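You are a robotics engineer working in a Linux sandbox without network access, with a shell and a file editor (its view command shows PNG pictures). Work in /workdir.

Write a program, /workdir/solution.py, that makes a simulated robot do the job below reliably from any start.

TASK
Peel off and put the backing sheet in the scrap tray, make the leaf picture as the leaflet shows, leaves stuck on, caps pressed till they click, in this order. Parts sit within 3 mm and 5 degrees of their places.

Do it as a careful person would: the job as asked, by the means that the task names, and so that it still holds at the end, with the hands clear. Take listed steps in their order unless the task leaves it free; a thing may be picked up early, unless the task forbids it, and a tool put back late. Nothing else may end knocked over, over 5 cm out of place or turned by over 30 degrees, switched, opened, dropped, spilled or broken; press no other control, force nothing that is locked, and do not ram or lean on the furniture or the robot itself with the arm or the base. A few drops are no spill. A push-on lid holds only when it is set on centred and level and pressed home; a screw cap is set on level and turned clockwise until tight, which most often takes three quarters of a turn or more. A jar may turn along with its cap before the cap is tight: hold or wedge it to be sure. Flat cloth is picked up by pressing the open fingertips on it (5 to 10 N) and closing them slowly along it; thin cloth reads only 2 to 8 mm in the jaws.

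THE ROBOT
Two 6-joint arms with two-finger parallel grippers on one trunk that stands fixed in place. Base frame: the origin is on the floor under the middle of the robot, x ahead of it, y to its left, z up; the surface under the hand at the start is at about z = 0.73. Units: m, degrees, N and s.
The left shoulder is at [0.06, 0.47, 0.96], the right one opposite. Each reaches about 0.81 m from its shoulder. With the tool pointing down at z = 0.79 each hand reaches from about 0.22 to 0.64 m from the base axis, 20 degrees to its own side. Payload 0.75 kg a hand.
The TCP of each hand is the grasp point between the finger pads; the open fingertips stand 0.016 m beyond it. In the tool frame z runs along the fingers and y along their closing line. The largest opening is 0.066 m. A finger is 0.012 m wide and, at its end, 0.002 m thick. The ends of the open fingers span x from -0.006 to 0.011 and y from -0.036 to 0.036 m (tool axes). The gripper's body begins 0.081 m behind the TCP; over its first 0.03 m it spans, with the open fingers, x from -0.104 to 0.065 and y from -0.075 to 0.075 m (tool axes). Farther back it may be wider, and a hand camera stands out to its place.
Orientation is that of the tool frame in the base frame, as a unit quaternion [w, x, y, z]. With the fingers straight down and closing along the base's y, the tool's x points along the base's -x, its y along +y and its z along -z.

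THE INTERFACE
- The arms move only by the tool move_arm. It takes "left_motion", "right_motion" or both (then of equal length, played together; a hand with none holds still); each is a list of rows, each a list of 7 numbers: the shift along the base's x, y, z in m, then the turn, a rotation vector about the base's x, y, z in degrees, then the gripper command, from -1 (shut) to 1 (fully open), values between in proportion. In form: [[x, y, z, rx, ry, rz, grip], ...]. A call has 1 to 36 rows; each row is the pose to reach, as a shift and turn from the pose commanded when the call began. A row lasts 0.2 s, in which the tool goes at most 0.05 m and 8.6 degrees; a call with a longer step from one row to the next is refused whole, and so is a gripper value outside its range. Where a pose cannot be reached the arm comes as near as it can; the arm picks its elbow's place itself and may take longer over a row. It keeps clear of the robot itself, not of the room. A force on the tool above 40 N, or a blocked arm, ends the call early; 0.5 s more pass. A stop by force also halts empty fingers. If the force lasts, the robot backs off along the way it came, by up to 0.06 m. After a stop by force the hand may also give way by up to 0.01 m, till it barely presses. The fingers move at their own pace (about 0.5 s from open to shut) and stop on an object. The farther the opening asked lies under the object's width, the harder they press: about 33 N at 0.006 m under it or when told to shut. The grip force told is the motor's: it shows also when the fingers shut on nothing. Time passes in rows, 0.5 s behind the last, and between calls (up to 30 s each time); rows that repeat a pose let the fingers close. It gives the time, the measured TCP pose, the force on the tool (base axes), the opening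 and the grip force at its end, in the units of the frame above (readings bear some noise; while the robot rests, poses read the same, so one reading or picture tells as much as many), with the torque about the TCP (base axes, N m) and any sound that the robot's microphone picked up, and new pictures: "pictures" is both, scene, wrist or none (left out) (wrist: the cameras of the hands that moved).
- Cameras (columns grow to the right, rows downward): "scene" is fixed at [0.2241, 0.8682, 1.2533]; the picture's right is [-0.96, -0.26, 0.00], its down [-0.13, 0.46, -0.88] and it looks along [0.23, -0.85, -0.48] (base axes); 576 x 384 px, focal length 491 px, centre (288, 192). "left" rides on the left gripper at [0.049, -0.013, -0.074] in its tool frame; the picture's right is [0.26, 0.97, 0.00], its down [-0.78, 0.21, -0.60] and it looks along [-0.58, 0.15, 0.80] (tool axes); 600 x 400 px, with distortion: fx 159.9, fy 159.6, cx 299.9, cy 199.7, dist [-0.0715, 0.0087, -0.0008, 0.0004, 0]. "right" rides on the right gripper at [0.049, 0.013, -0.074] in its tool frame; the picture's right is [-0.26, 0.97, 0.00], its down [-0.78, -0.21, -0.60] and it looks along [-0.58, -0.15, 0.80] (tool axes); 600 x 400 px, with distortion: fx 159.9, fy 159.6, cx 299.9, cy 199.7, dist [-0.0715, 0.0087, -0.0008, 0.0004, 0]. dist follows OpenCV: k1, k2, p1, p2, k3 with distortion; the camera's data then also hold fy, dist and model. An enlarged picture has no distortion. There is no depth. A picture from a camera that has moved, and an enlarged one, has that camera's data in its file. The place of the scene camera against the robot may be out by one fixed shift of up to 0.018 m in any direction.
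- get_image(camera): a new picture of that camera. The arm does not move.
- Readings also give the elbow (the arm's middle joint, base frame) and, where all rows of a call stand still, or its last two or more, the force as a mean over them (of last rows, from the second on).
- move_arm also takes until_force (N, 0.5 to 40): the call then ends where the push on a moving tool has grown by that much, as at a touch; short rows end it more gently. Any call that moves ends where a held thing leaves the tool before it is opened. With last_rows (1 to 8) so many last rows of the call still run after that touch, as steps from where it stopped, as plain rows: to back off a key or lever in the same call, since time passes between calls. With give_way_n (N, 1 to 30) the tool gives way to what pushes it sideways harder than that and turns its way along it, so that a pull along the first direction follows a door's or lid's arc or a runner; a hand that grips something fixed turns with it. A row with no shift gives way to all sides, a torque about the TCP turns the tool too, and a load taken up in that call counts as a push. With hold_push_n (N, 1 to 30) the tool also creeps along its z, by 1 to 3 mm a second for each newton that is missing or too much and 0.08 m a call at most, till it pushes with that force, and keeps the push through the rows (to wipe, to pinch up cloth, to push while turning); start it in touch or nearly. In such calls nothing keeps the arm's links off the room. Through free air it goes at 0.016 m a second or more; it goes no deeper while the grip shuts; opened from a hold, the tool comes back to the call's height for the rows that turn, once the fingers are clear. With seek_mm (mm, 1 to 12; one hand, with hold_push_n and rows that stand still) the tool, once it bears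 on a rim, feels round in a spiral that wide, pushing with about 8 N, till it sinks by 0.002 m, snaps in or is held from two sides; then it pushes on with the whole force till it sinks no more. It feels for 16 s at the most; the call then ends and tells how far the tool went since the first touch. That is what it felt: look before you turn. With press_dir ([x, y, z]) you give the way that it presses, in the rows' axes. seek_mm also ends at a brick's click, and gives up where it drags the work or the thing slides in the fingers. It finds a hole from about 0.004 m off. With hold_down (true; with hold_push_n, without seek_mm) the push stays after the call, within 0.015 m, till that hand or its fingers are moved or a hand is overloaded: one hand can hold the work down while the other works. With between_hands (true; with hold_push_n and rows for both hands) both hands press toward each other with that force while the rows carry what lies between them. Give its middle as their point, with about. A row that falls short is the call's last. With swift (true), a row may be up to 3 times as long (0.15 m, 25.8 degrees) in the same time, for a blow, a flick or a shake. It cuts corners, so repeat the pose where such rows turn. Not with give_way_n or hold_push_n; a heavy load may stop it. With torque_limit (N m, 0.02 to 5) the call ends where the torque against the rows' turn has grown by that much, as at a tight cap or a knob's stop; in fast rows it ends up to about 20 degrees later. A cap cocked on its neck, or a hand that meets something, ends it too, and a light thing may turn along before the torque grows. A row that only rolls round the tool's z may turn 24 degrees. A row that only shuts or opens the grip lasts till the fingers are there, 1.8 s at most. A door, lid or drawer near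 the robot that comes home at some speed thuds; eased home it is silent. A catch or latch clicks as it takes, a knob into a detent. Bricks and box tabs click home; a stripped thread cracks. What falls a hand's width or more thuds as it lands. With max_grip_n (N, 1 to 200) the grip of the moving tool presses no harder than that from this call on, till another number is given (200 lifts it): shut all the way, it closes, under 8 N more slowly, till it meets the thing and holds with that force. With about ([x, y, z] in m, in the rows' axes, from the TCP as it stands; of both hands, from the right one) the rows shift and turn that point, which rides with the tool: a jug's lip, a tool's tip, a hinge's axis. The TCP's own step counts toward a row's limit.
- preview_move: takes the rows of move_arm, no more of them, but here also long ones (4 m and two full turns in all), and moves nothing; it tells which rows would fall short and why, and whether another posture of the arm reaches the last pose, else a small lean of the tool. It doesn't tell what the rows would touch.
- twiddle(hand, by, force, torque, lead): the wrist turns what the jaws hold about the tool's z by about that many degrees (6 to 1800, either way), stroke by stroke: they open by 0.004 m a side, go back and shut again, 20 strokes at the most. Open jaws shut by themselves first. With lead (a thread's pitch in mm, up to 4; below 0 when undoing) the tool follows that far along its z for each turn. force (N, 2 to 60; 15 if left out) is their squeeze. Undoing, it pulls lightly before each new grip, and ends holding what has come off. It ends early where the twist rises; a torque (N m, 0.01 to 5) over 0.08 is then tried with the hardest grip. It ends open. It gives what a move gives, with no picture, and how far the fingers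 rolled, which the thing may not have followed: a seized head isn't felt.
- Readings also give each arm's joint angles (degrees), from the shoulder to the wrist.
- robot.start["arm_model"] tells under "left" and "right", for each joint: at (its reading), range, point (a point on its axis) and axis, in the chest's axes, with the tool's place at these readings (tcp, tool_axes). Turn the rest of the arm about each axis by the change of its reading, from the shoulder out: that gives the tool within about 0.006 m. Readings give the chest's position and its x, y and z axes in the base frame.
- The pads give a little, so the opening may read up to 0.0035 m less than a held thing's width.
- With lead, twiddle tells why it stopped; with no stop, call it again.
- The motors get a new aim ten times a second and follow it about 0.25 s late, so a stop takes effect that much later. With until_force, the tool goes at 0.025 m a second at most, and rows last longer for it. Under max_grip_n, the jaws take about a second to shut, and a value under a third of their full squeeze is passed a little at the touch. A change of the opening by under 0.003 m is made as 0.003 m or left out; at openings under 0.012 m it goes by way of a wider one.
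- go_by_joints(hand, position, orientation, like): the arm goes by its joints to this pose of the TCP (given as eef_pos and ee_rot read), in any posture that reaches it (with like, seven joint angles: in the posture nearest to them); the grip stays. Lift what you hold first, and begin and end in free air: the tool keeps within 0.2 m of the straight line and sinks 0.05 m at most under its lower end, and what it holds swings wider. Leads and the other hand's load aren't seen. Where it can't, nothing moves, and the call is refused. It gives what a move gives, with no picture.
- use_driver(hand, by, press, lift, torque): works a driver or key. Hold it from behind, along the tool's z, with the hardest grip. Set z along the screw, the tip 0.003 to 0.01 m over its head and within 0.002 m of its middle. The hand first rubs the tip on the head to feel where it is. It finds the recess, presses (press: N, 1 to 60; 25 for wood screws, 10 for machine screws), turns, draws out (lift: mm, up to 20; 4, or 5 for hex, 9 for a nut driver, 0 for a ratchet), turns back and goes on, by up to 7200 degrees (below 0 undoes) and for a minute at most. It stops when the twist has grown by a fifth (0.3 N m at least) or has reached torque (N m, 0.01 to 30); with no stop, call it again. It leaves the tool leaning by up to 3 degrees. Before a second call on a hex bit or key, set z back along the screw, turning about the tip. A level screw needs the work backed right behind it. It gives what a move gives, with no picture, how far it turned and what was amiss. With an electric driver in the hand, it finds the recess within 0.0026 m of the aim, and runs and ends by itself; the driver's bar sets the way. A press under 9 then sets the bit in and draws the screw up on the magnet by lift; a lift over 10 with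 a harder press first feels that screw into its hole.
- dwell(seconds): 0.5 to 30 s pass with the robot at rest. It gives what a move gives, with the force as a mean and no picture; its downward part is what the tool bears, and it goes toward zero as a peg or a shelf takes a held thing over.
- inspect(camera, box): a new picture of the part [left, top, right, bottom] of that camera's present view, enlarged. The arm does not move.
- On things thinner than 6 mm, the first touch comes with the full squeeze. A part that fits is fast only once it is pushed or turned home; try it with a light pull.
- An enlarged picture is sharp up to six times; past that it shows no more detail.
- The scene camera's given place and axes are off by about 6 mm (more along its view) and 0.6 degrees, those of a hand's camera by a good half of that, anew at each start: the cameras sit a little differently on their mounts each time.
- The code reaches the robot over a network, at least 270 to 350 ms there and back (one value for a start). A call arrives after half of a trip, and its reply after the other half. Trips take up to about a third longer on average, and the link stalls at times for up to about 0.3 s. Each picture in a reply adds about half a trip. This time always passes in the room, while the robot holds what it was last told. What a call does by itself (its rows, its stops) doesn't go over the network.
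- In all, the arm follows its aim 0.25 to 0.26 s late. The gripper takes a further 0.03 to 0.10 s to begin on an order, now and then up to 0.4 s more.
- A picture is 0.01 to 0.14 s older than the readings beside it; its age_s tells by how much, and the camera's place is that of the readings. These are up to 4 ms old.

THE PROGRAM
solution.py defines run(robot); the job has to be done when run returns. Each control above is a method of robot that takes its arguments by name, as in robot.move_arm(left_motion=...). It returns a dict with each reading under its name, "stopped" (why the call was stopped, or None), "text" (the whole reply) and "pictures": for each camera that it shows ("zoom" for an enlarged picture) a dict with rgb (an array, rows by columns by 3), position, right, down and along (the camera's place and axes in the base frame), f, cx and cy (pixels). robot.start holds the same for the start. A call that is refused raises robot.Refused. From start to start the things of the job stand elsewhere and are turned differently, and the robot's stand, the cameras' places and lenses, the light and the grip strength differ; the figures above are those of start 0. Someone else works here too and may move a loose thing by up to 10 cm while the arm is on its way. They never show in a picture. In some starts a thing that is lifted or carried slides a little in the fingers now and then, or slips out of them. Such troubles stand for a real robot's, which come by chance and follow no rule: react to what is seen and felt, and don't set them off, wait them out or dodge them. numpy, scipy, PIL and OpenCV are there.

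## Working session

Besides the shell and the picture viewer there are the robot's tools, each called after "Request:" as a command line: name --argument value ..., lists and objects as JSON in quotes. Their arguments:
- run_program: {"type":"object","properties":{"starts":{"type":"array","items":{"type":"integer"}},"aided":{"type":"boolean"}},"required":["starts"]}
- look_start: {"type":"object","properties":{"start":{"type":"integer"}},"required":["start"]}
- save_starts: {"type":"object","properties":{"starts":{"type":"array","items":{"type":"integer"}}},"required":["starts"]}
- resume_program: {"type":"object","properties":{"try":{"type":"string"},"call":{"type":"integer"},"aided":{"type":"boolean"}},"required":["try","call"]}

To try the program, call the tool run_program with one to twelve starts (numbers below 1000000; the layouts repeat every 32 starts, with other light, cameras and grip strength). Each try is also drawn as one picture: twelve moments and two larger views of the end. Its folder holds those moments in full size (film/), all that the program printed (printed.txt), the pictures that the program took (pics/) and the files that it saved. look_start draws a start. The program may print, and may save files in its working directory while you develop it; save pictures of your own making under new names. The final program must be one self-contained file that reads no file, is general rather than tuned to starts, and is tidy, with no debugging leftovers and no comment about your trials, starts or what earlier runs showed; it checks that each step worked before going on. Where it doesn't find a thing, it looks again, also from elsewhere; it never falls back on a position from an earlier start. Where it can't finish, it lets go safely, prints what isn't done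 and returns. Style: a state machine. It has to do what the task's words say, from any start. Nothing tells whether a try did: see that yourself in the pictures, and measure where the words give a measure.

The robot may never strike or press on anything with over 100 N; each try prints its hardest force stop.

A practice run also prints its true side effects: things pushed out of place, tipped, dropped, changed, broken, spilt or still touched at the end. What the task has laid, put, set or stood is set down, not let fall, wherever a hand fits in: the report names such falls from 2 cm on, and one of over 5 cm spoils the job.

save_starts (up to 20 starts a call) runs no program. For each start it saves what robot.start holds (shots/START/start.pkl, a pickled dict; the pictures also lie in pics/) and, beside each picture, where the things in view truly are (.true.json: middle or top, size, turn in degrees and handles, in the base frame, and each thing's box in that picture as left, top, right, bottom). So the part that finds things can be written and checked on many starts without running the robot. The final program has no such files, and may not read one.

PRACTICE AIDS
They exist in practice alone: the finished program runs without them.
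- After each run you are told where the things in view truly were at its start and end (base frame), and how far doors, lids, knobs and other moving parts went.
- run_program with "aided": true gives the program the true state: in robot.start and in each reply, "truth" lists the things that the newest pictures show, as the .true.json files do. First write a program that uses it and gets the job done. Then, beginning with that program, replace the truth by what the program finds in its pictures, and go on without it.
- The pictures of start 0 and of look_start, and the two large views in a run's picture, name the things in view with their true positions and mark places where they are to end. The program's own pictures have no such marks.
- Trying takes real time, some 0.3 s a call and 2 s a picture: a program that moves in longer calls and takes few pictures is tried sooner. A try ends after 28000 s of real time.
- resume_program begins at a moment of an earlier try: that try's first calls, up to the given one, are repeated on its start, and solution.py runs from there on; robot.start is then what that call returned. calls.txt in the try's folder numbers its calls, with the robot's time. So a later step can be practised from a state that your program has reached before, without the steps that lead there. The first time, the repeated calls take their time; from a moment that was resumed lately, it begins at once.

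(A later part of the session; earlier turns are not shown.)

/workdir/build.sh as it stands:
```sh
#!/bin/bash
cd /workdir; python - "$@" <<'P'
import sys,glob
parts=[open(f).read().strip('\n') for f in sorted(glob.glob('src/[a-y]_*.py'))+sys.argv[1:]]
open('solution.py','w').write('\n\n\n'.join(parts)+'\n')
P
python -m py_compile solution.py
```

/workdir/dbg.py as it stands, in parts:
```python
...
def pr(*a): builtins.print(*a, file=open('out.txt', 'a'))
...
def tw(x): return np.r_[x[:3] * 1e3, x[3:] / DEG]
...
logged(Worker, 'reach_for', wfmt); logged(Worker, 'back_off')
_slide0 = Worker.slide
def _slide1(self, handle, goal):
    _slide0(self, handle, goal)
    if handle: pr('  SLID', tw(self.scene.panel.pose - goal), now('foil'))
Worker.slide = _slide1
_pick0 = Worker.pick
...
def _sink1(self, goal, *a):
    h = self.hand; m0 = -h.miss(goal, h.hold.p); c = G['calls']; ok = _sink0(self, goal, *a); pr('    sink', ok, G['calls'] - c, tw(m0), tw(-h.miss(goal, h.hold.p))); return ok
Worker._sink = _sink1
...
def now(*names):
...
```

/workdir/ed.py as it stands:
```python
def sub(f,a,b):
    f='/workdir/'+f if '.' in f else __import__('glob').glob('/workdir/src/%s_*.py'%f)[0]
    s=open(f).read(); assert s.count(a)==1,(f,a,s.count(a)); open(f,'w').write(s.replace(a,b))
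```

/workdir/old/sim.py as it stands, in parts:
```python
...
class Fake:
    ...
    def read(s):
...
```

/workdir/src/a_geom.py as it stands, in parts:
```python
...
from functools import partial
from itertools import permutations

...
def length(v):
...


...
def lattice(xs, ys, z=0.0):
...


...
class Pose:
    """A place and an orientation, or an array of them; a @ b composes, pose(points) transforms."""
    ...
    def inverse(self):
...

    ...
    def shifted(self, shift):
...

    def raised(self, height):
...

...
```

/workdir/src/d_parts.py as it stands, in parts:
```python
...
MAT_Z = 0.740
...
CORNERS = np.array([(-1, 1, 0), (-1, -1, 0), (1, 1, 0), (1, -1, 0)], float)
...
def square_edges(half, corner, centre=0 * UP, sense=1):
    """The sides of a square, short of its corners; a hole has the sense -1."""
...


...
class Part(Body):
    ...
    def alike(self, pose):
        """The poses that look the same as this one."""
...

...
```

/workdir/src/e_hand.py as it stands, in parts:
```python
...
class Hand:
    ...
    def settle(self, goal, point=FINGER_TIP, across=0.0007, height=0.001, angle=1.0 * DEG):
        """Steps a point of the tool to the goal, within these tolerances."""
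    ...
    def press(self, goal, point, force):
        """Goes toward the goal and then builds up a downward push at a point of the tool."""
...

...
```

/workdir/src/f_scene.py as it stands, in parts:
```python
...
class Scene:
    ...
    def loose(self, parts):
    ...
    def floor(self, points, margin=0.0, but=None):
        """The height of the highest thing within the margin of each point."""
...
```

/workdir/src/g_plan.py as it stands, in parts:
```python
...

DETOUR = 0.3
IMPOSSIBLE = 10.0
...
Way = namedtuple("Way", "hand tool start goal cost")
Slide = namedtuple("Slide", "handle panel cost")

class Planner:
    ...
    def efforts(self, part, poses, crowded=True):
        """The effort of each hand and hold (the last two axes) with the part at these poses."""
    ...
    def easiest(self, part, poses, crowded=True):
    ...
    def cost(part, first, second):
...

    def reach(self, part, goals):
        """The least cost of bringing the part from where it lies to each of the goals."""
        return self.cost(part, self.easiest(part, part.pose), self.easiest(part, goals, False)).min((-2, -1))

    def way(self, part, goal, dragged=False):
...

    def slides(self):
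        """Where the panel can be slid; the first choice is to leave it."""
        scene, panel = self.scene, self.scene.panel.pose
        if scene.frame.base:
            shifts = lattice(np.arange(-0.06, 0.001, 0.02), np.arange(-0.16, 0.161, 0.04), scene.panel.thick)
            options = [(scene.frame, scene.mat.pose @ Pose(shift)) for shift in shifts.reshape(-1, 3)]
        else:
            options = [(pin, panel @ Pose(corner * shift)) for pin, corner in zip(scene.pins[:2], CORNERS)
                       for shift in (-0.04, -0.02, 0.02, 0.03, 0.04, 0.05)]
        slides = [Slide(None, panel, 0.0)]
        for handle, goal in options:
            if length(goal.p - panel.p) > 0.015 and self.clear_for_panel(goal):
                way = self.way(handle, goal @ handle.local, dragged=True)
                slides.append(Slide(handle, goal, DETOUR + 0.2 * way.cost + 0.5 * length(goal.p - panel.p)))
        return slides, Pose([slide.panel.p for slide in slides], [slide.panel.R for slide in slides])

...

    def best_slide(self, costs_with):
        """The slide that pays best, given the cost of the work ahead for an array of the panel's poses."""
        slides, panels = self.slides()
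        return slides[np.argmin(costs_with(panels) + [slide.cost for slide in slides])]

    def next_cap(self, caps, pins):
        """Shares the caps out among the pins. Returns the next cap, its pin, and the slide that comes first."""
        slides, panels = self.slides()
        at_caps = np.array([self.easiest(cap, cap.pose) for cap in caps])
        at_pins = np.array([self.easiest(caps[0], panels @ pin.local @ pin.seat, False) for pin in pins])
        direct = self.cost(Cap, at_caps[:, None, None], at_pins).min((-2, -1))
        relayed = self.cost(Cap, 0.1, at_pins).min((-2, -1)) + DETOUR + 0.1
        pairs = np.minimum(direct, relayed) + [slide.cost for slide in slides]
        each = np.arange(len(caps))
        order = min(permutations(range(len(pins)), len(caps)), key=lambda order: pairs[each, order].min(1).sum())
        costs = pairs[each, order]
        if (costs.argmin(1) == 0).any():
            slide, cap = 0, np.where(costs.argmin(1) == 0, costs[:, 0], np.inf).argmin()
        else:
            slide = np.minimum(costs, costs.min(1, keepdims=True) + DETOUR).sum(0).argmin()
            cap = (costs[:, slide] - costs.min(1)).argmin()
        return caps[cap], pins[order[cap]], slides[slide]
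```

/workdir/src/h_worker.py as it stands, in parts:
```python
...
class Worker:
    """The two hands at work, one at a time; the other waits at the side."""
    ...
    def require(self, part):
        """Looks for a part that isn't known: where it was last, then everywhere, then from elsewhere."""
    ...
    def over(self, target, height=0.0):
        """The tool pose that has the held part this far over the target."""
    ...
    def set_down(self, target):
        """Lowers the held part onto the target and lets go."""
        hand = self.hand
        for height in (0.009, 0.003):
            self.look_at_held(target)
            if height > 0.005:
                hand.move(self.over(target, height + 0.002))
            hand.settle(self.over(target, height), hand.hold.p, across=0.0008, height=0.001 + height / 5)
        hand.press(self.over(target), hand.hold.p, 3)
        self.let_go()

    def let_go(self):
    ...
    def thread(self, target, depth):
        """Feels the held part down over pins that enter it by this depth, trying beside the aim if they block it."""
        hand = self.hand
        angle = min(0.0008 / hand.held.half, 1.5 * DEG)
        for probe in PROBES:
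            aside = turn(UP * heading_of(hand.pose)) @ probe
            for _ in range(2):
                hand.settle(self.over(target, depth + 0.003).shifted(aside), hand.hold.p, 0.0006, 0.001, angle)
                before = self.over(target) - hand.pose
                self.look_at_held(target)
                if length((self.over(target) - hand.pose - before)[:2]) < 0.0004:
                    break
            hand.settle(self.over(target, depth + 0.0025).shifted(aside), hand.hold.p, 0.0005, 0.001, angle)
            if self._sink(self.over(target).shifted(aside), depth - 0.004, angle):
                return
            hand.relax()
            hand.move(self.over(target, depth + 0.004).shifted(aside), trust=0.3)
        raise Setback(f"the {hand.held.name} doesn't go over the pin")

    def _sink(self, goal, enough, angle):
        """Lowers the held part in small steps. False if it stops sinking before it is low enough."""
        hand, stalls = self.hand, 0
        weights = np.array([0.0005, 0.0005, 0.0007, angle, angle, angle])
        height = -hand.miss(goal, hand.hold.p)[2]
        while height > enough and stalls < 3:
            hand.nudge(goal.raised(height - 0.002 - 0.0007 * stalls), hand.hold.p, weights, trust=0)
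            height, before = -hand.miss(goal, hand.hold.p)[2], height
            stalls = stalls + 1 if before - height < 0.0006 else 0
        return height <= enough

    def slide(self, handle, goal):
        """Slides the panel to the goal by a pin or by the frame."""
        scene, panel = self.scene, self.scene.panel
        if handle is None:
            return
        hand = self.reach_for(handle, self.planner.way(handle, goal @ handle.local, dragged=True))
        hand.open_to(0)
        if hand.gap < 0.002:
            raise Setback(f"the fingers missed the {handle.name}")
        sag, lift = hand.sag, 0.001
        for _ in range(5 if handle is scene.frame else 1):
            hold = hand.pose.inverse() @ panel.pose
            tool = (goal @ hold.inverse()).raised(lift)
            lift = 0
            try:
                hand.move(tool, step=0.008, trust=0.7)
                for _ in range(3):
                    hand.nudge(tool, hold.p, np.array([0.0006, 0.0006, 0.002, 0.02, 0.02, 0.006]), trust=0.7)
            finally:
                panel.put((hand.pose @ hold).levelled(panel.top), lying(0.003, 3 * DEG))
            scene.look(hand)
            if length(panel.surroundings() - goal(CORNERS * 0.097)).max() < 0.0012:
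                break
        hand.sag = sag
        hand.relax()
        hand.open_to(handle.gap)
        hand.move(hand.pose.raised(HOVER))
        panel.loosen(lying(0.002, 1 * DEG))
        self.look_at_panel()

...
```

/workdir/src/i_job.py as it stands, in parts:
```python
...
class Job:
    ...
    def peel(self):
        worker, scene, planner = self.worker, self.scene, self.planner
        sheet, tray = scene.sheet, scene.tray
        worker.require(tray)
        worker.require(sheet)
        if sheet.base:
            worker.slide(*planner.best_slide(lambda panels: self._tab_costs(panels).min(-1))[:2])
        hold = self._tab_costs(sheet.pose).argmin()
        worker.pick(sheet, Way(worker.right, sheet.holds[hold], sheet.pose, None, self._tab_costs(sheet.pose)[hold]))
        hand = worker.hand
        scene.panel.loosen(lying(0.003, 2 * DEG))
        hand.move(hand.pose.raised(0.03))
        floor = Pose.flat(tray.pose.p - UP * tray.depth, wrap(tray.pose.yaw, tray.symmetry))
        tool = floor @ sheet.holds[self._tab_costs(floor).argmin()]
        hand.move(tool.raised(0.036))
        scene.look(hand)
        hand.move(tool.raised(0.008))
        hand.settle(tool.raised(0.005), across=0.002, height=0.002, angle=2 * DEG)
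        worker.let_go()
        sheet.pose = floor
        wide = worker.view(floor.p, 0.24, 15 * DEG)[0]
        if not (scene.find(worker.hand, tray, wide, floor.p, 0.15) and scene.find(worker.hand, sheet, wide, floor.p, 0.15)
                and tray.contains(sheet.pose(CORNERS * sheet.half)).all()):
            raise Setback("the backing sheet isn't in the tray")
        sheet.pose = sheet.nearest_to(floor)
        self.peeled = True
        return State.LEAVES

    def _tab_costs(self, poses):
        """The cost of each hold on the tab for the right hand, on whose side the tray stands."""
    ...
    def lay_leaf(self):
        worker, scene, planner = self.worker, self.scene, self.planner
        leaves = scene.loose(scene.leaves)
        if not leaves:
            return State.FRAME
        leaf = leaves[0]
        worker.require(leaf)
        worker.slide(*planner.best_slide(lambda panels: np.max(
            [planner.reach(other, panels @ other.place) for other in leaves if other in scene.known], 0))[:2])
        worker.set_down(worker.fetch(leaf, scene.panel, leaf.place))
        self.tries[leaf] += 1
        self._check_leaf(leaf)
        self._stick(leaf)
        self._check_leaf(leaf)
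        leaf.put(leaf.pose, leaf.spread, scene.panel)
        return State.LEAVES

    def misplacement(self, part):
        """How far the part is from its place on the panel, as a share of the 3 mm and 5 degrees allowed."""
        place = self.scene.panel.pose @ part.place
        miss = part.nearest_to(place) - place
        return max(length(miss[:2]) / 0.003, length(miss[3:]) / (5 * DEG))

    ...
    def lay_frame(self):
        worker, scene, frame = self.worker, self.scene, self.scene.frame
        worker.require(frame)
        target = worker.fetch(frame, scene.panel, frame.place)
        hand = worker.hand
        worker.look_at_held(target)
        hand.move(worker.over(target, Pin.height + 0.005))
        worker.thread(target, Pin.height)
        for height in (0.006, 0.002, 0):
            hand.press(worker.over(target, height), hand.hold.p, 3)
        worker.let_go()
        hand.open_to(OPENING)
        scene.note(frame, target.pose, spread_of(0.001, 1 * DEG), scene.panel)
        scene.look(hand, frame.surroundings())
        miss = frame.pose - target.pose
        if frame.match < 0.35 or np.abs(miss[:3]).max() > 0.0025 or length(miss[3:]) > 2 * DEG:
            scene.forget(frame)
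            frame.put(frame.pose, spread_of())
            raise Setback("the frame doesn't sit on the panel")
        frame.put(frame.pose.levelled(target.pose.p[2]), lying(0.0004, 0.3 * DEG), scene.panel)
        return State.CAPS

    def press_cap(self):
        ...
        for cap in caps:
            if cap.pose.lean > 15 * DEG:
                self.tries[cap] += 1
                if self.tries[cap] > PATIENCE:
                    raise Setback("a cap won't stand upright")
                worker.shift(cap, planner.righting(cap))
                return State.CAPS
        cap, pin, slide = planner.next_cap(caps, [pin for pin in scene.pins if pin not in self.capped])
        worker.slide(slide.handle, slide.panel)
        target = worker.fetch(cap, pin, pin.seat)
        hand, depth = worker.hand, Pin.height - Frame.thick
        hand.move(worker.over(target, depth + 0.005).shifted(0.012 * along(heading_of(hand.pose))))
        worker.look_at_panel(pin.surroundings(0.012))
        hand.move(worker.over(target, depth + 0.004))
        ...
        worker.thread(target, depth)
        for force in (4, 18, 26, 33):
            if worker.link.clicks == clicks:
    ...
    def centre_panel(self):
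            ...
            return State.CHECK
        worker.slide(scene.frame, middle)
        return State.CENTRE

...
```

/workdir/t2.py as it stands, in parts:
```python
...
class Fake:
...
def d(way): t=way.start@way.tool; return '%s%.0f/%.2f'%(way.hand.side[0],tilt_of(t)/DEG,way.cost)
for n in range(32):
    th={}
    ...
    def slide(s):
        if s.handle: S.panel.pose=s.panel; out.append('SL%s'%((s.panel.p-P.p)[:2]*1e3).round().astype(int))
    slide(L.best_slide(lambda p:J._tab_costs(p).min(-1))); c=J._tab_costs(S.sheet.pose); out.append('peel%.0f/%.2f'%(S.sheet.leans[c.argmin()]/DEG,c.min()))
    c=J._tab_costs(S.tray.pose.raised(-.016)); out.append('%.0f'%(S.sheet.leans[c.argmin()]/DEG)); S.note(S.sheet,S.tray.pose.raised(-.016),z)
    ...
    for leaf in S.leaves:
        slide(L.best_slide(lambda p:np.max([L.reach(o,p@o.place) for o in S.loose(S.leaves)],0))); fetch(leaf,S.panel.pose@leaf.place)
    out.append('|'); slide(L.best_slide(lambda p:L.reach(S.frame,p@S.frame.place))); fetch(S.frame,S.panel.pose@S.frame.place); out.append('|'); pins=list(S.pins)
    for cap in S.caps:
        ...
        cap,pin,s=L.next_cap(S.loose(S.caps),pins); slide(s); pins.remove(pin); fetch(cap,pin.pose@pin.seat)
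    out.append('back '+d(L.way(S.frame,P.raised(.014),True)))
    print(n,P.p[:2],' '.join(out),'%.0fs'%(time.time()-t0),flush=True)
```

```bash
cd /workdir && python - <<'P'
from ed import sub
s=open('src/g_plan.py').read()
a=s.index('    def slides(self):'); b=s.index('    def best_slide(')
s=s[:a]+'''    def drag(self, handle, starts, goal):
        """The least cost of sliding the panel, held by the handle, from each of the starts to the goal."""
        first, second = (self.efforts(handle, handle.alike(panel @ handle.local), False) for panel in (starts, goal))
        return self.cost(handle, first, second).min((-3, -2, -1))

    def slides(self):
        """Where the panel can be slid; the first choice is to leave it."""
        scene = self.scene
        slides = [Slide([], scene.panel.pose, 0.0)]
        for legs in self._by_frame() if scene.frame.base else self._by_pins():
            stops = [scene.panel.pose] + [goal for _, goal in legs]
            if legs and all(map(self.clear_for_panel, stops, stops[1:])):
                costs = [DETOUR + 0.2 * self.drag(handle, start, goal) + 0.5 * length(goal.p - start.p)
                         for start, (handle, goal) in zip(stops, legs)]
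                slides.append(Slide(legs, stops[-1], sum(costs)))
        return slides, Pose([slide.panel.p for slide in slides], [slide.panel.R for slide in slides])

    def _by_frame(self):
        scene = self.scene
        for shift in lattice(np.arange(-0.06, 0.001, 0.02), np.arange(-0.16, 0.161, 0.04), scene.panel.thick).reshape(-1, 3):
            goal = scene.mat.pose @ Pose(shift)
            yield [(scene.frame, goal)] * int(length(goal.p - scene.panel.pose.p) > 0.015)

    def _by_pins(self):
        """A pin takes the panel along its own diagonal without turning it. Pushes come before pulls."""
        scene = self.scene
        here = CORNERS[:2] @ scene.mat.pose.inverse()(scene.panel.pose.p) / 2
        for there in product((0, 0.02, 0.03, 0.04, 0.05), repeat=2):
            legs, pose = [], scene.panel.pose
            for amount, index in sorted(zip(there - here, (0, 1))):
                if abs(amount) > 0.009:
                    pose = pose @ Pose(CORNERS[index] * amount)
                    legs.append((scene.pins[index], pose))
            yield legs

    def clear_for_panel(self, start, goal):
        panel = self.scene.panel
        rim = square_edges(panel.half, 0).points
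        swept = np.linspace(start(rim), goal(rim), 16)[4:]
        return self.scene.floor(swept, 0.005, panel).max() < MAT_Z + 0.001

'''+s[b:]
s=s.replace('namedtuple("Slide", "handle panel cost")','namedtuple("Slide", "legs panel cost")').replace('DETOUR = 0.3','DETOUR = 0.22')
open('src/g_plan.py','w').write(s)
sub('a','from itertools import permutations','from itertools import permutations, product')
sub('h','''    def slide(self, handle, goal):
        """Slides the panel to the goal by a pin or by the frame."""
        scene, panel = self.scene, self.scene.panel
        if handle is None:
            return
''','''    def slide(self, slide):
        for handle, goal in slide.legs:
            self.drag(handle, goal)

    def drag(self, handle, goal):
        """Slides the panel to the goal by a pin or by the frame."""
        scene, panel = self.scene, self.scene.panel
''')
sub('h','''        hand.press(self.over(target), hand.hold.p, 3)
        self.let_go()''','''        hand.settle(self.over(target, 0.0004), hand.hold.p, across=0.0007, height=0.0009)
        self.let_go()''')
sub('h','''            if self._sink(self.over(target).shifted(aside), depth - 0.004, angle):''','''            if self._sink(self.over(target).shifted(aside), angle) < depth - 0.004:''')
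sub('h','''    def _sink(self, goal, enough, angle):
        """Lowers the held part in small steps. False if it stops sinking before it is low enough."""''','''    def _sink(self, goal, angle):
        """Lowers the held part in small steps, as far as it goes with ease. Returns its height over the goal."""''')
sub('h','while height > enough and stalls < 3:','while height > 0.0012 and stalls < 3:')
sub('h','        return height <= enough\n','        return height\n')
sub('i','''        for height in (0.006, 0.002, 0):
            hand.press(worker.over(target, height), hand.hold.p, 3)
''','')
sub('i','''            worker.slide(*planner.best_slide(lambda panels: self._tab_costs(panels).min(-1))[:2])''','''            worker.slide(planner.best_slide(lambda panels: self._tab_costs(panels).min(-1)))''')
sub('i','''        worker.slide(*planner.best_slide(lambda panels: np.max(
            [planner.reach(other, panels @ other.place) for other in leaves if other in scene.known], 0))[:2])
''','''        self._bring_panel_for([*leaves, scene.frame])
''')
sub('i','''    def misplacement(self, part):''','''    def _bring_panel_for(self, parts):
        """Slides the panel if that makes the hardest of these parts much easier to lay."""
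        parts, reach = [part for part in parts if part in self.scene.known], self.planner.reach
        self.worker.slide(self.planner.best_slide(
            lambda panels: np.max([reach(part, panels @ part.place) for part in parts], 0)))

    def misplacement(self, part):''')
sub('i','''        worker.require(frame)
''','''        worker.require(frame)
        self._bring_panel_for([frame])
''')
sub('i','worker.slide(slide.handle, slide.panel)','worker.slide(slide)')
sub('i','''        worker.slide(scene.frame, middle)
''','''        worker.slide(self.planner.best_slide(lambda panels: self.planner.drag(scene.frame, panels, middle)))
        worker.drag(scene.frame, middle)
''')
sub('i','for force in (4, 18, 26, 33):','for force in (18, 26, 33):')
sub('dbg.py','''_slide0 = Worker.slide
def _slide1(self, handle, goal):
    _slide0(self, handle, goal)
    if handle: pr('  SLID', tw(self.scene.panel.pose - goal), now('foil'))
Worker.slide = _slide1''','''_slide0 = Worker.drag
def _slide1(self, handle, goal):
    _slide0(self, handle, goal)
    pr('  SLID', tw(self.scene.panel.pose - goal), now('foil'))
Worker.drag = _slide1''')
sub('dbg.py',"pr('    sink', ok,","pr('    sink',")
sub('t2.py',"if s.handle: S.panel.pose=s.panel; out.append('SL%s'%","if s.legs: S.panel.pose=s.panel; out.append('S'*len(s.legs)+'L%s'%")
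sub('t2.py',"for o in S.loose(S.leaves)]","for o in S.loose(S.leaves)+[S.frame]]")
sub('t2.py',"    out.append('back '+","    slide(L.best_slide(lambda p:L.drag(S.frame,p,P.raised(.006)))); out.append('back '+")
sub('t2.py',"for n in range(32):","for n in map(int,sys.argv[1:]):")
P
(python t2.py 0 1 3 4 8 10 11 12 13 15 > /tmp/a.txt &  python t2.py 17 20 21 22 23 24 25 28 29 2 > /tmp/b.txt; wait); cat /tmp/a.txt /tmp/b.txt
```

```text
0 [0.56 0.07] SL[-40 -40] peel15/0.50 -10 SSL[-40  40] l18/0.18 l24/0.45 l24/0.29 l12/0.11 | l12/0.11 | l-6/0.05 l18/0.18 r24/0.23 SL[-60 160] R:r0/0.01 l24/0.15 back l24/0.57 4s
1 [0.51 0.02] SL[-40 -40] peel-5/0.15 -10 l24/0.49 R:r42/0.86 r24/0.26 r24/0.24 r6/0.08 | l30/0.49 | r0/0.01 l-6/0.04 r24/0.24 SL[-60  80] l6/0.16 back l24/0.55 4s
3 [0.56 0.12] SL[-40 -40] peel28/0.74 -5 SSL[-40  40] l12/0.14 l18/0.22 l18/0.13 l0/0.06 | l0/0.02 | l0/0.00 R:l0/0.57 l12/0.11 l36/0.54 SL[-60 -40] r12/0.13 back l24/0.19 4s
4 [0.51 0.07] SL[-40 -40] peel5/0.33 -10 SSL[-40  40] l6/0.10 l18/0.22 l18/0.18 l0/0.05 | l0/0.03 | UP:l-30/0.10>108 UP:l-30/0.10>18 UP:r-12/0.13>70 UP:r42/0.11>18 l6/0.04 l-12/0.11 r-18/0.23 SL[-60 -40] r30/0.27 back l18/0.19 9s
8 [ 0.56 -0.03] SL[-40 -40] peel-5/0.16 -10 r36/0.58 r36/0.60 r24/0.23 SSL[-40  40] r18/0.20 | l36/0.69 | l0/0.00 r6/0.04 l36/0.41 r36/0.62 back r36/0.99 4s
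10 [0.61 0.07] SL[-40 -40] peel28/0.71 0 SSL[-40  40] l30/0.42 l30/0.90 R:l36/0.49 l12/0.18 l24/0.20 | l24/0.27 | l0/0.03 r36/0.36 l36/0.38 SL[-60 160] R:r0/0.01 l36/0.35 back l24/1.15 4s
11 [0.46 0.12] SL[-40 -40] peel10/0.42 -10 l0/0.07 l12/0.36 l0/0.03 l0/0.04 | l0/0.03 | l0/0.01 l-6/0.04 r-6/0.10 SL[-60  40] l-30/0.25 back l0/0.03 3s
12 [0.46 0.07] SL[-40 -40] peel-2/0.20 -10 SSL[-40  40] l0/0.07 l6/0.11 l12/0.19 l0/0.04 | l0/0.03 | UP:r-18/0.86>22 l-6/0.05 r-6/0.14 l-30/0.36 SL[-60 -40] r18/0.16 back l6/0.08 4s
13 [ 0.56 -0.03] SL[-40 -40] peel-5/0.16 -10 r36/0.58 r36/0.60 r24/0.23 SSL[-40  40] r18/0.20 | l36/0.69 | r0/0.06 l12/0.22 l36/0.42 r42/0.59 back r36/0.99 4s
15 [0.61 0.12] SL[-40 -40] peel38/1.06 7 SSL[-40  40] l24/0.25 l24/0.60 l24/0.22 l12/0.13 | l18/0.14 | l0/0.03 l12/0.41 R:r18/0.15 l30/0.23 SL[-60 160] l30/0.22 back l24/0.65 4s
17 [ 0.51 -0.03] peel0/0.25 -10 SL[-30  30] l30/0.42 r30/0.34 r24/0.50 r12/0.12 | l30/0.42 | r0/0.00 l0/0.01 r30/0.31 l24/0.35 back r24/0.53 3s
20 [ 0.46 -0.03] peel-7/0.11 -10 l24/0.49 r24/0.33 R:r0/0.08 r18/0.25 SL[-40  40] r0/0.06 | l18/0.16 | l0/0.01 r-6/0.04 r-24/0.27 R:r-30/0.72 l12/0.08 back r18/0.24 4s
21 [0.56 0.02] SL[-40 -40] peel5/0.32 -10 l30/0.84 R:r42/1.17 r30/0.46 r30/0.54 SSL[-40  40] l24/0.20 | l24/0.28 | l0/0.00 r12/0.09 l30/0.28 SL[-60 -40] r30/0.29 back l36/0.94 4s
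22 [0.51 0.12] SL[-40 -40] peel18/0.55 -10 l12/0.14 l18/0.40 l6/0.06 l6/0.09 | l6/0.07 | r12/0.08 l-12/0.09 l12/0.17 r42/0.66 back l6/0.07 4s
23 [0.51 0.02] SL[-40 -40] peel-5/0.15 -10 l24/0.49 R:r42/0.87 r24/0.26 r24/0.24 r6/0.08 | l30/0.49 | UP:r-12/0.09>70 UP:r42/0.09>18 r0/0.00 l30/0.22 l6/0.25 r18/0.41 back l24/0.55 7s
24 [ 0.51 -0.08] peel-7/0.10 -10 SL[-40  40] r30/0.48 r18/0.17 r18/0.27 r0/0.05 | l30/0.56 | r-6/0.04 l-12/0.13 r18/0.17 l36/0.33 back r18/0.19 3s
25 [ 0.56 -0.08] peel2/0.27 -10 SL[-40  40] l36/0.88 r30/0.26 R:r0/0.08 r30/0.34 r12/0.12 | l36/1.07 | r0/0.01 l12/0.08 r30/0.34 SL[-60 120] l24/0.23 SL[-60  40] back r24/0.53 3s
28 [ 0.46 -0.03] peel-7/0.11 -10 l24/0.49 r24/0.33 R:r0/0.08 r18/0.25 SL[-40  40] r0/0.06 | l18/0.16 | UP:r-30/0.40>108 UP:r-30/0.09>18 r0/0.00 l0/0.01 l-24/0.22 r-24/0.26 back r18/0.24 6s
29 [ 0.46 -0.03] peel-7/0.11 -10 l24/0.49 r24/0.33 R:r0/0.08 r18/0.25 SL[-40  40] r0/0.06 | l18/0.16 | UP:l-18/0.86>22 r0/0.01 l12/0.07 l-12/0.09 R:r-30/0.83 r18/0.12 back r18/0.24 5s
2 [0.56 0.07] SL[-40 -40] peel15/0.50 -10 SSL[-40  40] l18/0.18 l24/0.45 l24/0.29 l12/0.11 | l12/0.11 | l0/0.01 l18/0.19 r24/0.24 SL[-60 160] R:r12/0.19 l24/0.15 back l24/0.57 4s
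```

```bash
cd /workdir && python - <<'P'
from ed import sub
s=open('src/g_plan.py').read()
a=s.index('    def best_slide('); b=s.index('    def next_cap(')
s=s[:a]+'''    def best_slide(self, steps):
        """The slide that pays best. Each of the steps ahead gives its costs for an array of the panel's poses."""
        slides, panels = self.slides()
        legs = (np.abs((panels.p[:, None] - panels.p) @ self.scene.mat.pose.R @ CORNERS[:2].T) > 0.018).sum(-1)
        ahead = np.zeros(len(slides))
        for costs_with in reversed(steps):
            ahead = costs_with(panels) ** 2 + (ahead + 1.3 * DETOUR * legs).min(1)
        return slides[np.argmin(ahead + [slide.cost for slide in slides])]

'''+s[b:]
s=s.replace('''    def reach(self, part, goals):
        """The least cost of bringing the part from where it lies to each of the goals."""
        return self.cost(part, self.easiest(part, part.pose), self.easiest(part, goals, False)).min((-2, -1))
''','''    def laying(self, part, panels):
        """The least cost of bringing the part from where it lies to its place, for each pose of the panel."""
        at_places = self.easiest(part, panels @ part.place, False)
        return self.cost(part, self.easiest(part, part.pose), at_places).min((-2, -1))
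''').replace('DETOUR = 0.22','DETOUR = 0.25')
open('src/g_plan.py','w').write(s)
sub('i','''            worker.slide(planner.best_slide(lambda panels: self._tab_costs(panels).min(-1)))''','''            worker.slide(planner.best_slide([lambda panels: self._tab_costs(panels).min(-1), *self._layings()]))''')
sub('i','''        self._bring_panel_for([*leaves, scene.frame])
''','''        worker.slide(planner.best_slide(self._layings()))
''')
sub('i','''    def _bring_panel_for(self, parts):
        """Slides the panel if that makes the hardest of these parts much easier to lay."""
        parts, reach = [part for part in parts if part in self.scene.known], self.planner.reach
        self.worker.slide(self.planner.best_slide(
            lambda panels: np.max([reach(part, panels @ part.place) for part in parts], 0)))
''','''    def _layings(self):
        scene = self.scene
        return [partial(self.planner.laying, part) for part in scene.loose([*scene.leaves, scene.frame])
                if part in scene.known]
''')
sub('i','''        self._bring_panel_for([frame])
''','''        worker.slide(self.planner.best_slide(self._layings()))
''')
sub('i','''best_slide(lambda panels: self.planner.drag(scene.frame, panels, middle)))''','''best_slide([partial(self.planner.drag, scene.frame, goal=middle)]))''')
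sub('t2.py',"L.best_slide(lambda p:J._tab_costs(p).min(-1))","L.best_slide([lambda p:J._tab_costs(p).min(-1),*J._layings()])")
sub('t2.py',"L.best_slide(lambda p:np.max([L.reach(o,p@o.place) for o in S.loose(S.leaves)+[S.frame]],0))","L.best_slide(J._layings())")
sub('t2.py',"L.best_slide(lambda p:L.reach(S.frame,p@S.frame.place))","L.best_slide(J._layings())")
sub('t2.py',"L.best_slide(lambda p:L.drag(S.frame,p,P.raised(.006)))","L.best_slide([lambda p:L.drag(S.frame,p,P.raised(.006))])")
P
(python t2.py 0 1 3 4 8 10 11 12 13 15 > /tmp/a.txt &  python t2.py 17 20 21 22 23 24 25 28 29 2 > /tmp/b.txt; wait); cat /tmp/a.txt /tmp/b.txt; ./build.sh dbg.py
```

```text
0 [0.56 0.07] peel35/0.90 -10 SL[-40  40] l18/0.18 l24/0.45 l24/0.29 l12/0.11 | l12/0.11 | l-6/0.05 l18/0.18 r24/0.25 SL[-60 -40] r36/0.54 back l36/0.57 4s
1 [0.51 0.02] SL[-40  40] peel12/0.46 -10 l12/0.14 l24/0.43 l30/0.47 l12/0.14 | l12/0.11 | l-6/0.04 r6/0.05 l12/0.21 r36/0.51 back l24/0.55 4s
3 [0.56 0.12] SL[-40 -40] peel28/0.74 -5 SSL[-40  40] l12/0.14 l18/0.22 l18/0.13 l0/0.06 | l0/0.02 | l0/0.00 R:l0/0.57 l12/0.11 l36/0.54 SL[-60 -40] r12/0.13 back l24/0.19 4s
4 [0.51 0.07] peel22/0.63 -10 SL[-40  40] l6/0.10 l18/0.22 l18/0.18 l0/0.05 | l0/0.03 | UP:l-30/0.10>108 UP:l-30/0.10>18 UP:r-12/0.13>70 UP:r42/0.11>18 l6/0.04 l-12/0.11 r-18/0.23 SL[-60 -40] r30/0.27 back l18/0.19 9s
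8 [ 0.56 -0.03] SL[-40 -40] peel-5/0.16 -10 r36/0.58 r36/0.60 r24/0.23 SSL[-40  40] r18/0.20 | l36/0.69 | l0/0.00 r6/0.04 l36/0.41 r36/0.62 back r36/0.99 3s
10 [0.61 0.07] SL[-40 -40] peel28/0.71 0 SSL[-40  40] l30/0.42 l30/0.90 R:l36/0.49 l12/0.18 l24/0.20 | l24/0.27 | l0/0.03 r36/0.36 l36/0.38 SL[-60 160] R:r0/0.01 l36/0.35 back l24/1.15 3s
11 [0.46 0.12] SL[-40 -40] peel10/0.42 -10 l0/0.07 l12/0.36 l0/0.03 l0/0.04 | l0/0.03 | l0/0.01 l-6/0.04 r-6/0.10 SL[-60  40] l-30/0.25 back l0/0.03 3s
12 [0.46 0.07] peel12/0.46 -10 SL[-40  40] l0/0.07 l6/0.11 l12/0.19 l0/0.04 | l0/0.03 | UP:r-18/0.86>22 l-6/0.05 r-6/0.14 l-30/0.36 SL[-60 -40] r18/0.16 back l6/0.08 5s
13 [ 0.56 -0.03] SL[-40 -40] peel-5/0.16 -10 r36/0.58 r36/0.60 r24/0.23 SSL[-40  40] r18/0.20 | l36/0.69 | r0/0.06 l12/0.22 l36/0.42 r42/0.59 back r36/0.99 4s
15 [0.61 0.12] SL[-40 -40] peel38/1.06 7 SSL[-40  40] l24/0.25 l24/0.60 l24/0.22 l12/0.13 | l18/0.14 | l0/0.03 l30/0.22 l12/0.41 SL[-60 160] R:r6/0.04 l30/0.19 back l24/0.65 3s
17 [ 0.51 -0.03] SL[-40  40] peel0/0.28 -10 l24/0.27 r30/0.34 r24/0.54 r12/0.12 | l24/0.29 | r0/0.00 l0/0.01 r30/0.31 l24/0.32 back r24/0.53 3s
20 [ 0.46 -0.03] SL[-40 -40] peel-10/0.06 -10 r18/0.32 r24/0.36 r6/0.08 r0/0.05 | l30/0.52 | l0/0.01 r-6/0.04 r-18/0.17 R:r-30/0.45 l30/0.26 back r24/0.21 3s
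21 [0.56 0.02] SL[-40  40] peel22/0.63 -10 l24/0.31 l30/0.80 R:l36/0.66 l6/0.12 l24/0.20 | l24/0.28 | l0/0.00 r12/0.09 l30/0.28 SL[-60 -40] r30/0.29 back l36/0.94 4s
22 [0.51 0.12] SL[-40 -40] peel18/0.55 -10 l12/0.14 l18/0.40 l6/0.06 l6/0.09 | l6/0.07 | r12/0.08 l-12/0.09 l12/0.17 r42/0.66 back l6/0.07 4s
23 [0.51 0.02] SL[-40  40] peel12/0.46 -10 l12/0.14 l24/0.43 l30/0.47 l12/0.14 | l12/0.11 | UP:r-12/0.09>70 UP:r42/0.09>18 r6/0.04 l24/0.15 l6/0.25 SL[-60 -40] r12/0.33 back l24/0.55 6s
24 [ 0.51 -0.08] SL[-40  40] peel-7/0.10 -10 r30/0.48 r18/0.17 r18/0.27 r0/0.05 | l30/0.56 | r-6/0.04 l-12/0.13 r18/0.17 l36/0.33 back r18/0.19 3s
25 [ 0.56 -0.08] SL[-40 -40] peel-10/0.05 -10 r30/0.32 r24/0.25 r12/0.13 SSL[-40  40] r12/0.12 | SL[-50  50] l36/0.86 | r0/0.01 l6/0.04 r30/0.30 l42/0.60 back r24/0.62 3s
28 [ 0.46 -0.03] SL[-40 -40] peel-10/0.06 -10 r18/0.32 r24/0.36 r6/0.08 r0/0.05 | l30/0.52 | UP:r-30/0.46>108 UP:r-30/0.46>18 l0/0.01 r0/0.04 r-18/0.11 l-30/0.52 back r24/0.21 6s
29 [ 0.46 -0.03] SL[-40 -40] peel-10/0.06 -10 r18/0.32 r24/0.36 r6/0.08 r0/0.05 | l30/0.52 | UP:l-18/0.86>22 r0/0.00 l-12/0.12 l30/0.26 R:r-30/0.82 r0/0.04 back r24/0.21 5s
2 [0.56 0.07] peel35/0.90 -10 SL[-40  40] l18/0.18 l24/0.45 l24/0.29 l12/0.11 | l12/0.11 | l0/0.01 l18/0.19 r24/0.24 SL[-60 160] R:r12/0.19 l24/0.15 back l24/0.57 3s
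```

Request:
run_program --starts '[11,3,23]' --aided true

```text
start 11: the program ran to its end; ended at 1055 s after 785 calls; force stops 0; side effects: none; picture: runs/037_start11/film.png
truly, at the start (base frame, m): backing sheet middle [0.46, 0.122, 0.761], turned -90.0 degrees; scrap tray top [0.46, -0.123, 0.743], turned -90.0 degrees; inked leaf middle [0.29, 0.167, 0.75], turned -102.0 degrees; inked leaf middle [0.29, 0.257, 0.75], turned -75.0 degrees; inked leaf middle [0.29, -0.013, 0.75], turned -82.0 degrees; inked leaf middle [0.29, 0.077, 0.75], turned -110.0 degrees; window frame middle [0.46, 0.372, 0.743], turned -88.0 degrees; corner cap middle [0.299, 0.362, 0.745], turned -139.0 degrees; corner cap middle [0.284, 0.322, 0.745], turned 150.0 degrees; corner cap middle [0.226, 0.123, 0.745], turned -169.0 degrees; corner cap middle [0.267, -0.125, 0.745], turned 145.0 degrees; picture work board middle [0.4, 0.122, 0.738], turned -90.0 degrees; scrap tray middle [0.46, -0.123, 0.749], turned -90.0 degrees; foil panel middle [0.46, 0.122, 0.751], turned -90.0 degrees; leaf picture leaflet middle [0.736, 0.121, 0.863], turned -85.0 degrees; leaf pane middle [0.396, 0.608, 0.739], turned 0.0 degrees
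truly, at the end (base frame, m): backing sheet middle [0.458, -0.124, 0.758], turned -90.0 degrees; scrap tray top [0.46, -0.123, 0.743], turned -90.0 degrees; inked leaf middle [0.5, 0.162, 0.749], turned -65.0 degrees; inked leaf middle [0.5, 0.081, 0.749], turned -115.0 degrees; inked leaf middle [0.418, 0.163, 0.749], turned -50.0 degrees; inked leaf middle [0.418, 0.081, 0.749], turned -124.0 degrees; window frame middle [0.459, 0.121, 0.75], turned -90.0 degrees; corner cap middle [0.543, 0.039, 0.76], turned -146.0 degrees; corner cap middle [0.377, 0.204, 0.76], turned 142.0 degrees; corner cap middle [0.543, 0.205, 0.76], turned -106.0 degrees; corner cap middle [0.377, 0.038, 0.76], turned 137.0 degrees; leaf pane middle [0.396, 0.608, 0.739], turned 0.0 degrees; leaf pane middle [0.501, 0.597, 0.739], turned 144.0 degrees; leaf pane middle [0.393, 0.692, 0.739], turned -94.0 degrees; leaf pane middle [0.494, 0.674, 0.739], turned 38.0 degrees; picture work board middle [0.4, 0.122, 0.738], turned -90.0 degrees
Setback: the cap lies otherwise than it seemed
Setback: the cap lies otherwise than it seemed
Setback: the cap lies otherwise than it seemed
Setback: the cap lies otherwise than it seemed
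Setback: the cap lies otherwise than it seemed
Setback: the cap lies otherwise than it seemed
The leaf picture is finished.

start 3: the program ran to its end; ended at 1346 s after 1003 calls; force stops 0; side effects: none; picture: runs/037_start3/film.png
truly, at the start (base frame, m): backing sheet middle [0.56, 0.122, 0.761], turned -90.0 degrees; scrap tray top [0.56, -0.123, 0.743], turned -90.0 degrees; inked leaf middle [0.39, 0.167, 0.75], turned -102.0 degrees; inked leaf middle [0.39, 0.257, 0.75], turned -75.0 degrees; inked leaf middle [0.39, -0.013, 0.75], turned -82.0 degrees; inked leaf middle [0.39, 0.077, 0.75], turned -110.0 degrees; window frame middle [0.56, 0.372, 0.743], turned -88.0 degrees; corner cap middle [0.369, 0.362, 0.745], turned -157.0 degrees; corner cap middle [0.316, 0.242, 0.736], turned 105.0 degrees; corner cap middle [0.36, -0.163, 0.745], turned 176.0 degrees; corner cap middle [0.391, -0.088, 0.745], turned 12.0 degrees; scrap tray middle [0.56, -0.123, 0.749], turned -90.0 degrees; picture work board middle [0.5, 0.122, 0.738], turned -90.0 degrees; foil panel middle [0.56, 0.122, 0.751], turned -90.0 degrees
truly, at the end (base frame, m): backing sheet middle [0.56, -0.123, 0.758], turned -90.0 degrees; scrap tray top [0.56, -0.123, 0.743], turned -90.0 degrees; inked leaf middle [0.602, 0.167, 0.749], turned -63.0 degrees; inked leaf middle [0.604, 0.085, 0.749], turned -114.0 degrees; inked leaf middle [0.519, 0.165, 0.749], turned -50.0 degrees; inked leaf middle [0.522, 0.083, 0.749], turned -123.0 degrees; window frame middle [0.563, 0.126, 0.75], turned -89.0 degrees; corner cap middle [0.477, 0.206, 0.76], turned -168.0 degrees; corner cap middle [0.481, 0.04, 0.76], turned 93.0 degrees; corner cap middle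 [0.647, 0.044, 0.76], turned -161.0 degrees; corner cap middle [0.643, 0.21, 0.76], turned 15.0 degrees; leaf pane middle [0.496, 0.608, 0.739], turned 0.0 degrees; leaf pane middle [0.493, 0.692, 0.739], turned -94.0 degrees
Setback: the cap lies otherwise than it seemed
Setback: the cap lies otherwise than it seemed
Setback: the cap lies otherwise than it seemed
Setback: the cap lies otherwise than it seemed
Setback: the panel doesn't show where it was
The leaf picture is finished.

start 23: the program ran to its end; ended at 219 s after 114 calls; force stops 0; side effects: none; picture: runs/037_start23/film.png
truly, at the start (base frame, m): backing sheet middle [0.51, 0.022, 0.761], turned -90.0 degrees; scrap tray top [0.491, -0.224, 0.743], turned -180.0 degrees; inked leaf middle [0.34, 0.067, 0.75], turned -102.0 degrees; inked leaf middle [0.34, 0.157, 0.75], turned -75.0 degrees; inked leaf middle [0.34, -0.113, 0.75], turned -82.0 degrees; inked leaf middle [0.34, -0.023, 0.75], turned -110.0 degrees; window frame middle [0.51, 0.272, 0.743], turned -88.0 degrees; corner cap middle [0.26, -0.018, 0.737], turned 85.0 degrees; corner cap middle [0.306, 0.393, 0.736], turned -175.0 degrees; corner cap middle [0.334, -0.348, 0.736], turned 83.0 degrees; corner cap middle [0.363, -0.286, 0.745], turned -91.0 degrees; foil panel middle [0.51, 0.022, 0.751], turned -90.0 degrees; picture work board middle [0.45, 0.022, 0.738], turned -90.0 degrees; leaf pane middle [0.446, 0.508, 0.739], turned 0.0 degrees; leaf pane middle [0.552, 0.496, 0.739], turned 144.0 degrees; scrap tray middle [0.491, -0.224, 0.749], turned -180.0 degrees
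truly, at the end (base frame, m): backing sheet middle [0.51, 0.022, 0.761], turned -90.0 degrees; scrap tray top [0.491, -0.224, 0.743], turned -180.0 degrees; inked leaf middle [0.34, 0.067, 0.75], turned -102.0 degrees; inked leaf middle [0.34, 0.157, 0.75], turned -75.0 degrees; inked leaf middle [0.34, -0.113, 0.75], turned -82.0 degrees; inked leaf middle [0.34, -0.023, 0.75], turned -110.0 degrees; window frame middle [0.51, 0.272, 0.743], turned -88.0 degrees; corner cap middle [0.26, -0.018, 0.737], turned 85.0 degrees; corner cap middle [0.306, 0.393, 0.736], turned -175.0 degrees; corner cap middle [0.334, -0.348, 0.736], turned 83.0 degrees; corner cap middle [0.363, -0.286, 0.745], turned -91.0 degrees; leaf pane middle [0.446, 0.508, 0.739], turned 0.0 degrees; leaf pane middle [0.444, 0.592, 0.739], turned -94.0 degrees; leaf pane middle [0.552, 0.496, 0.739], turned 144.0 degrees; scrap tray middle [0.491, -0.224, 0.749], turned -180.0 degrees; leaf pane middle [0.545, 0.574, 0.739], turned 38.0 degrees
Setback: the right camera doesn't make out the fingertips
Setback: the right camera doesn't make out the fingertips
Setback: the right camera doesn't make out the fingertips
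Setback: the right camera doesn't make out the fingertips
Setback: the right camera doesn't make out the fingertips
Setback: the right camera doesn't make out the fingertips
Setback: the right camera doesn't make out the fingertips
Not done: backing sheet, red leaf, green leaf, orange leaf, purple leaf, frame, cap, cap, cap, cap.
```

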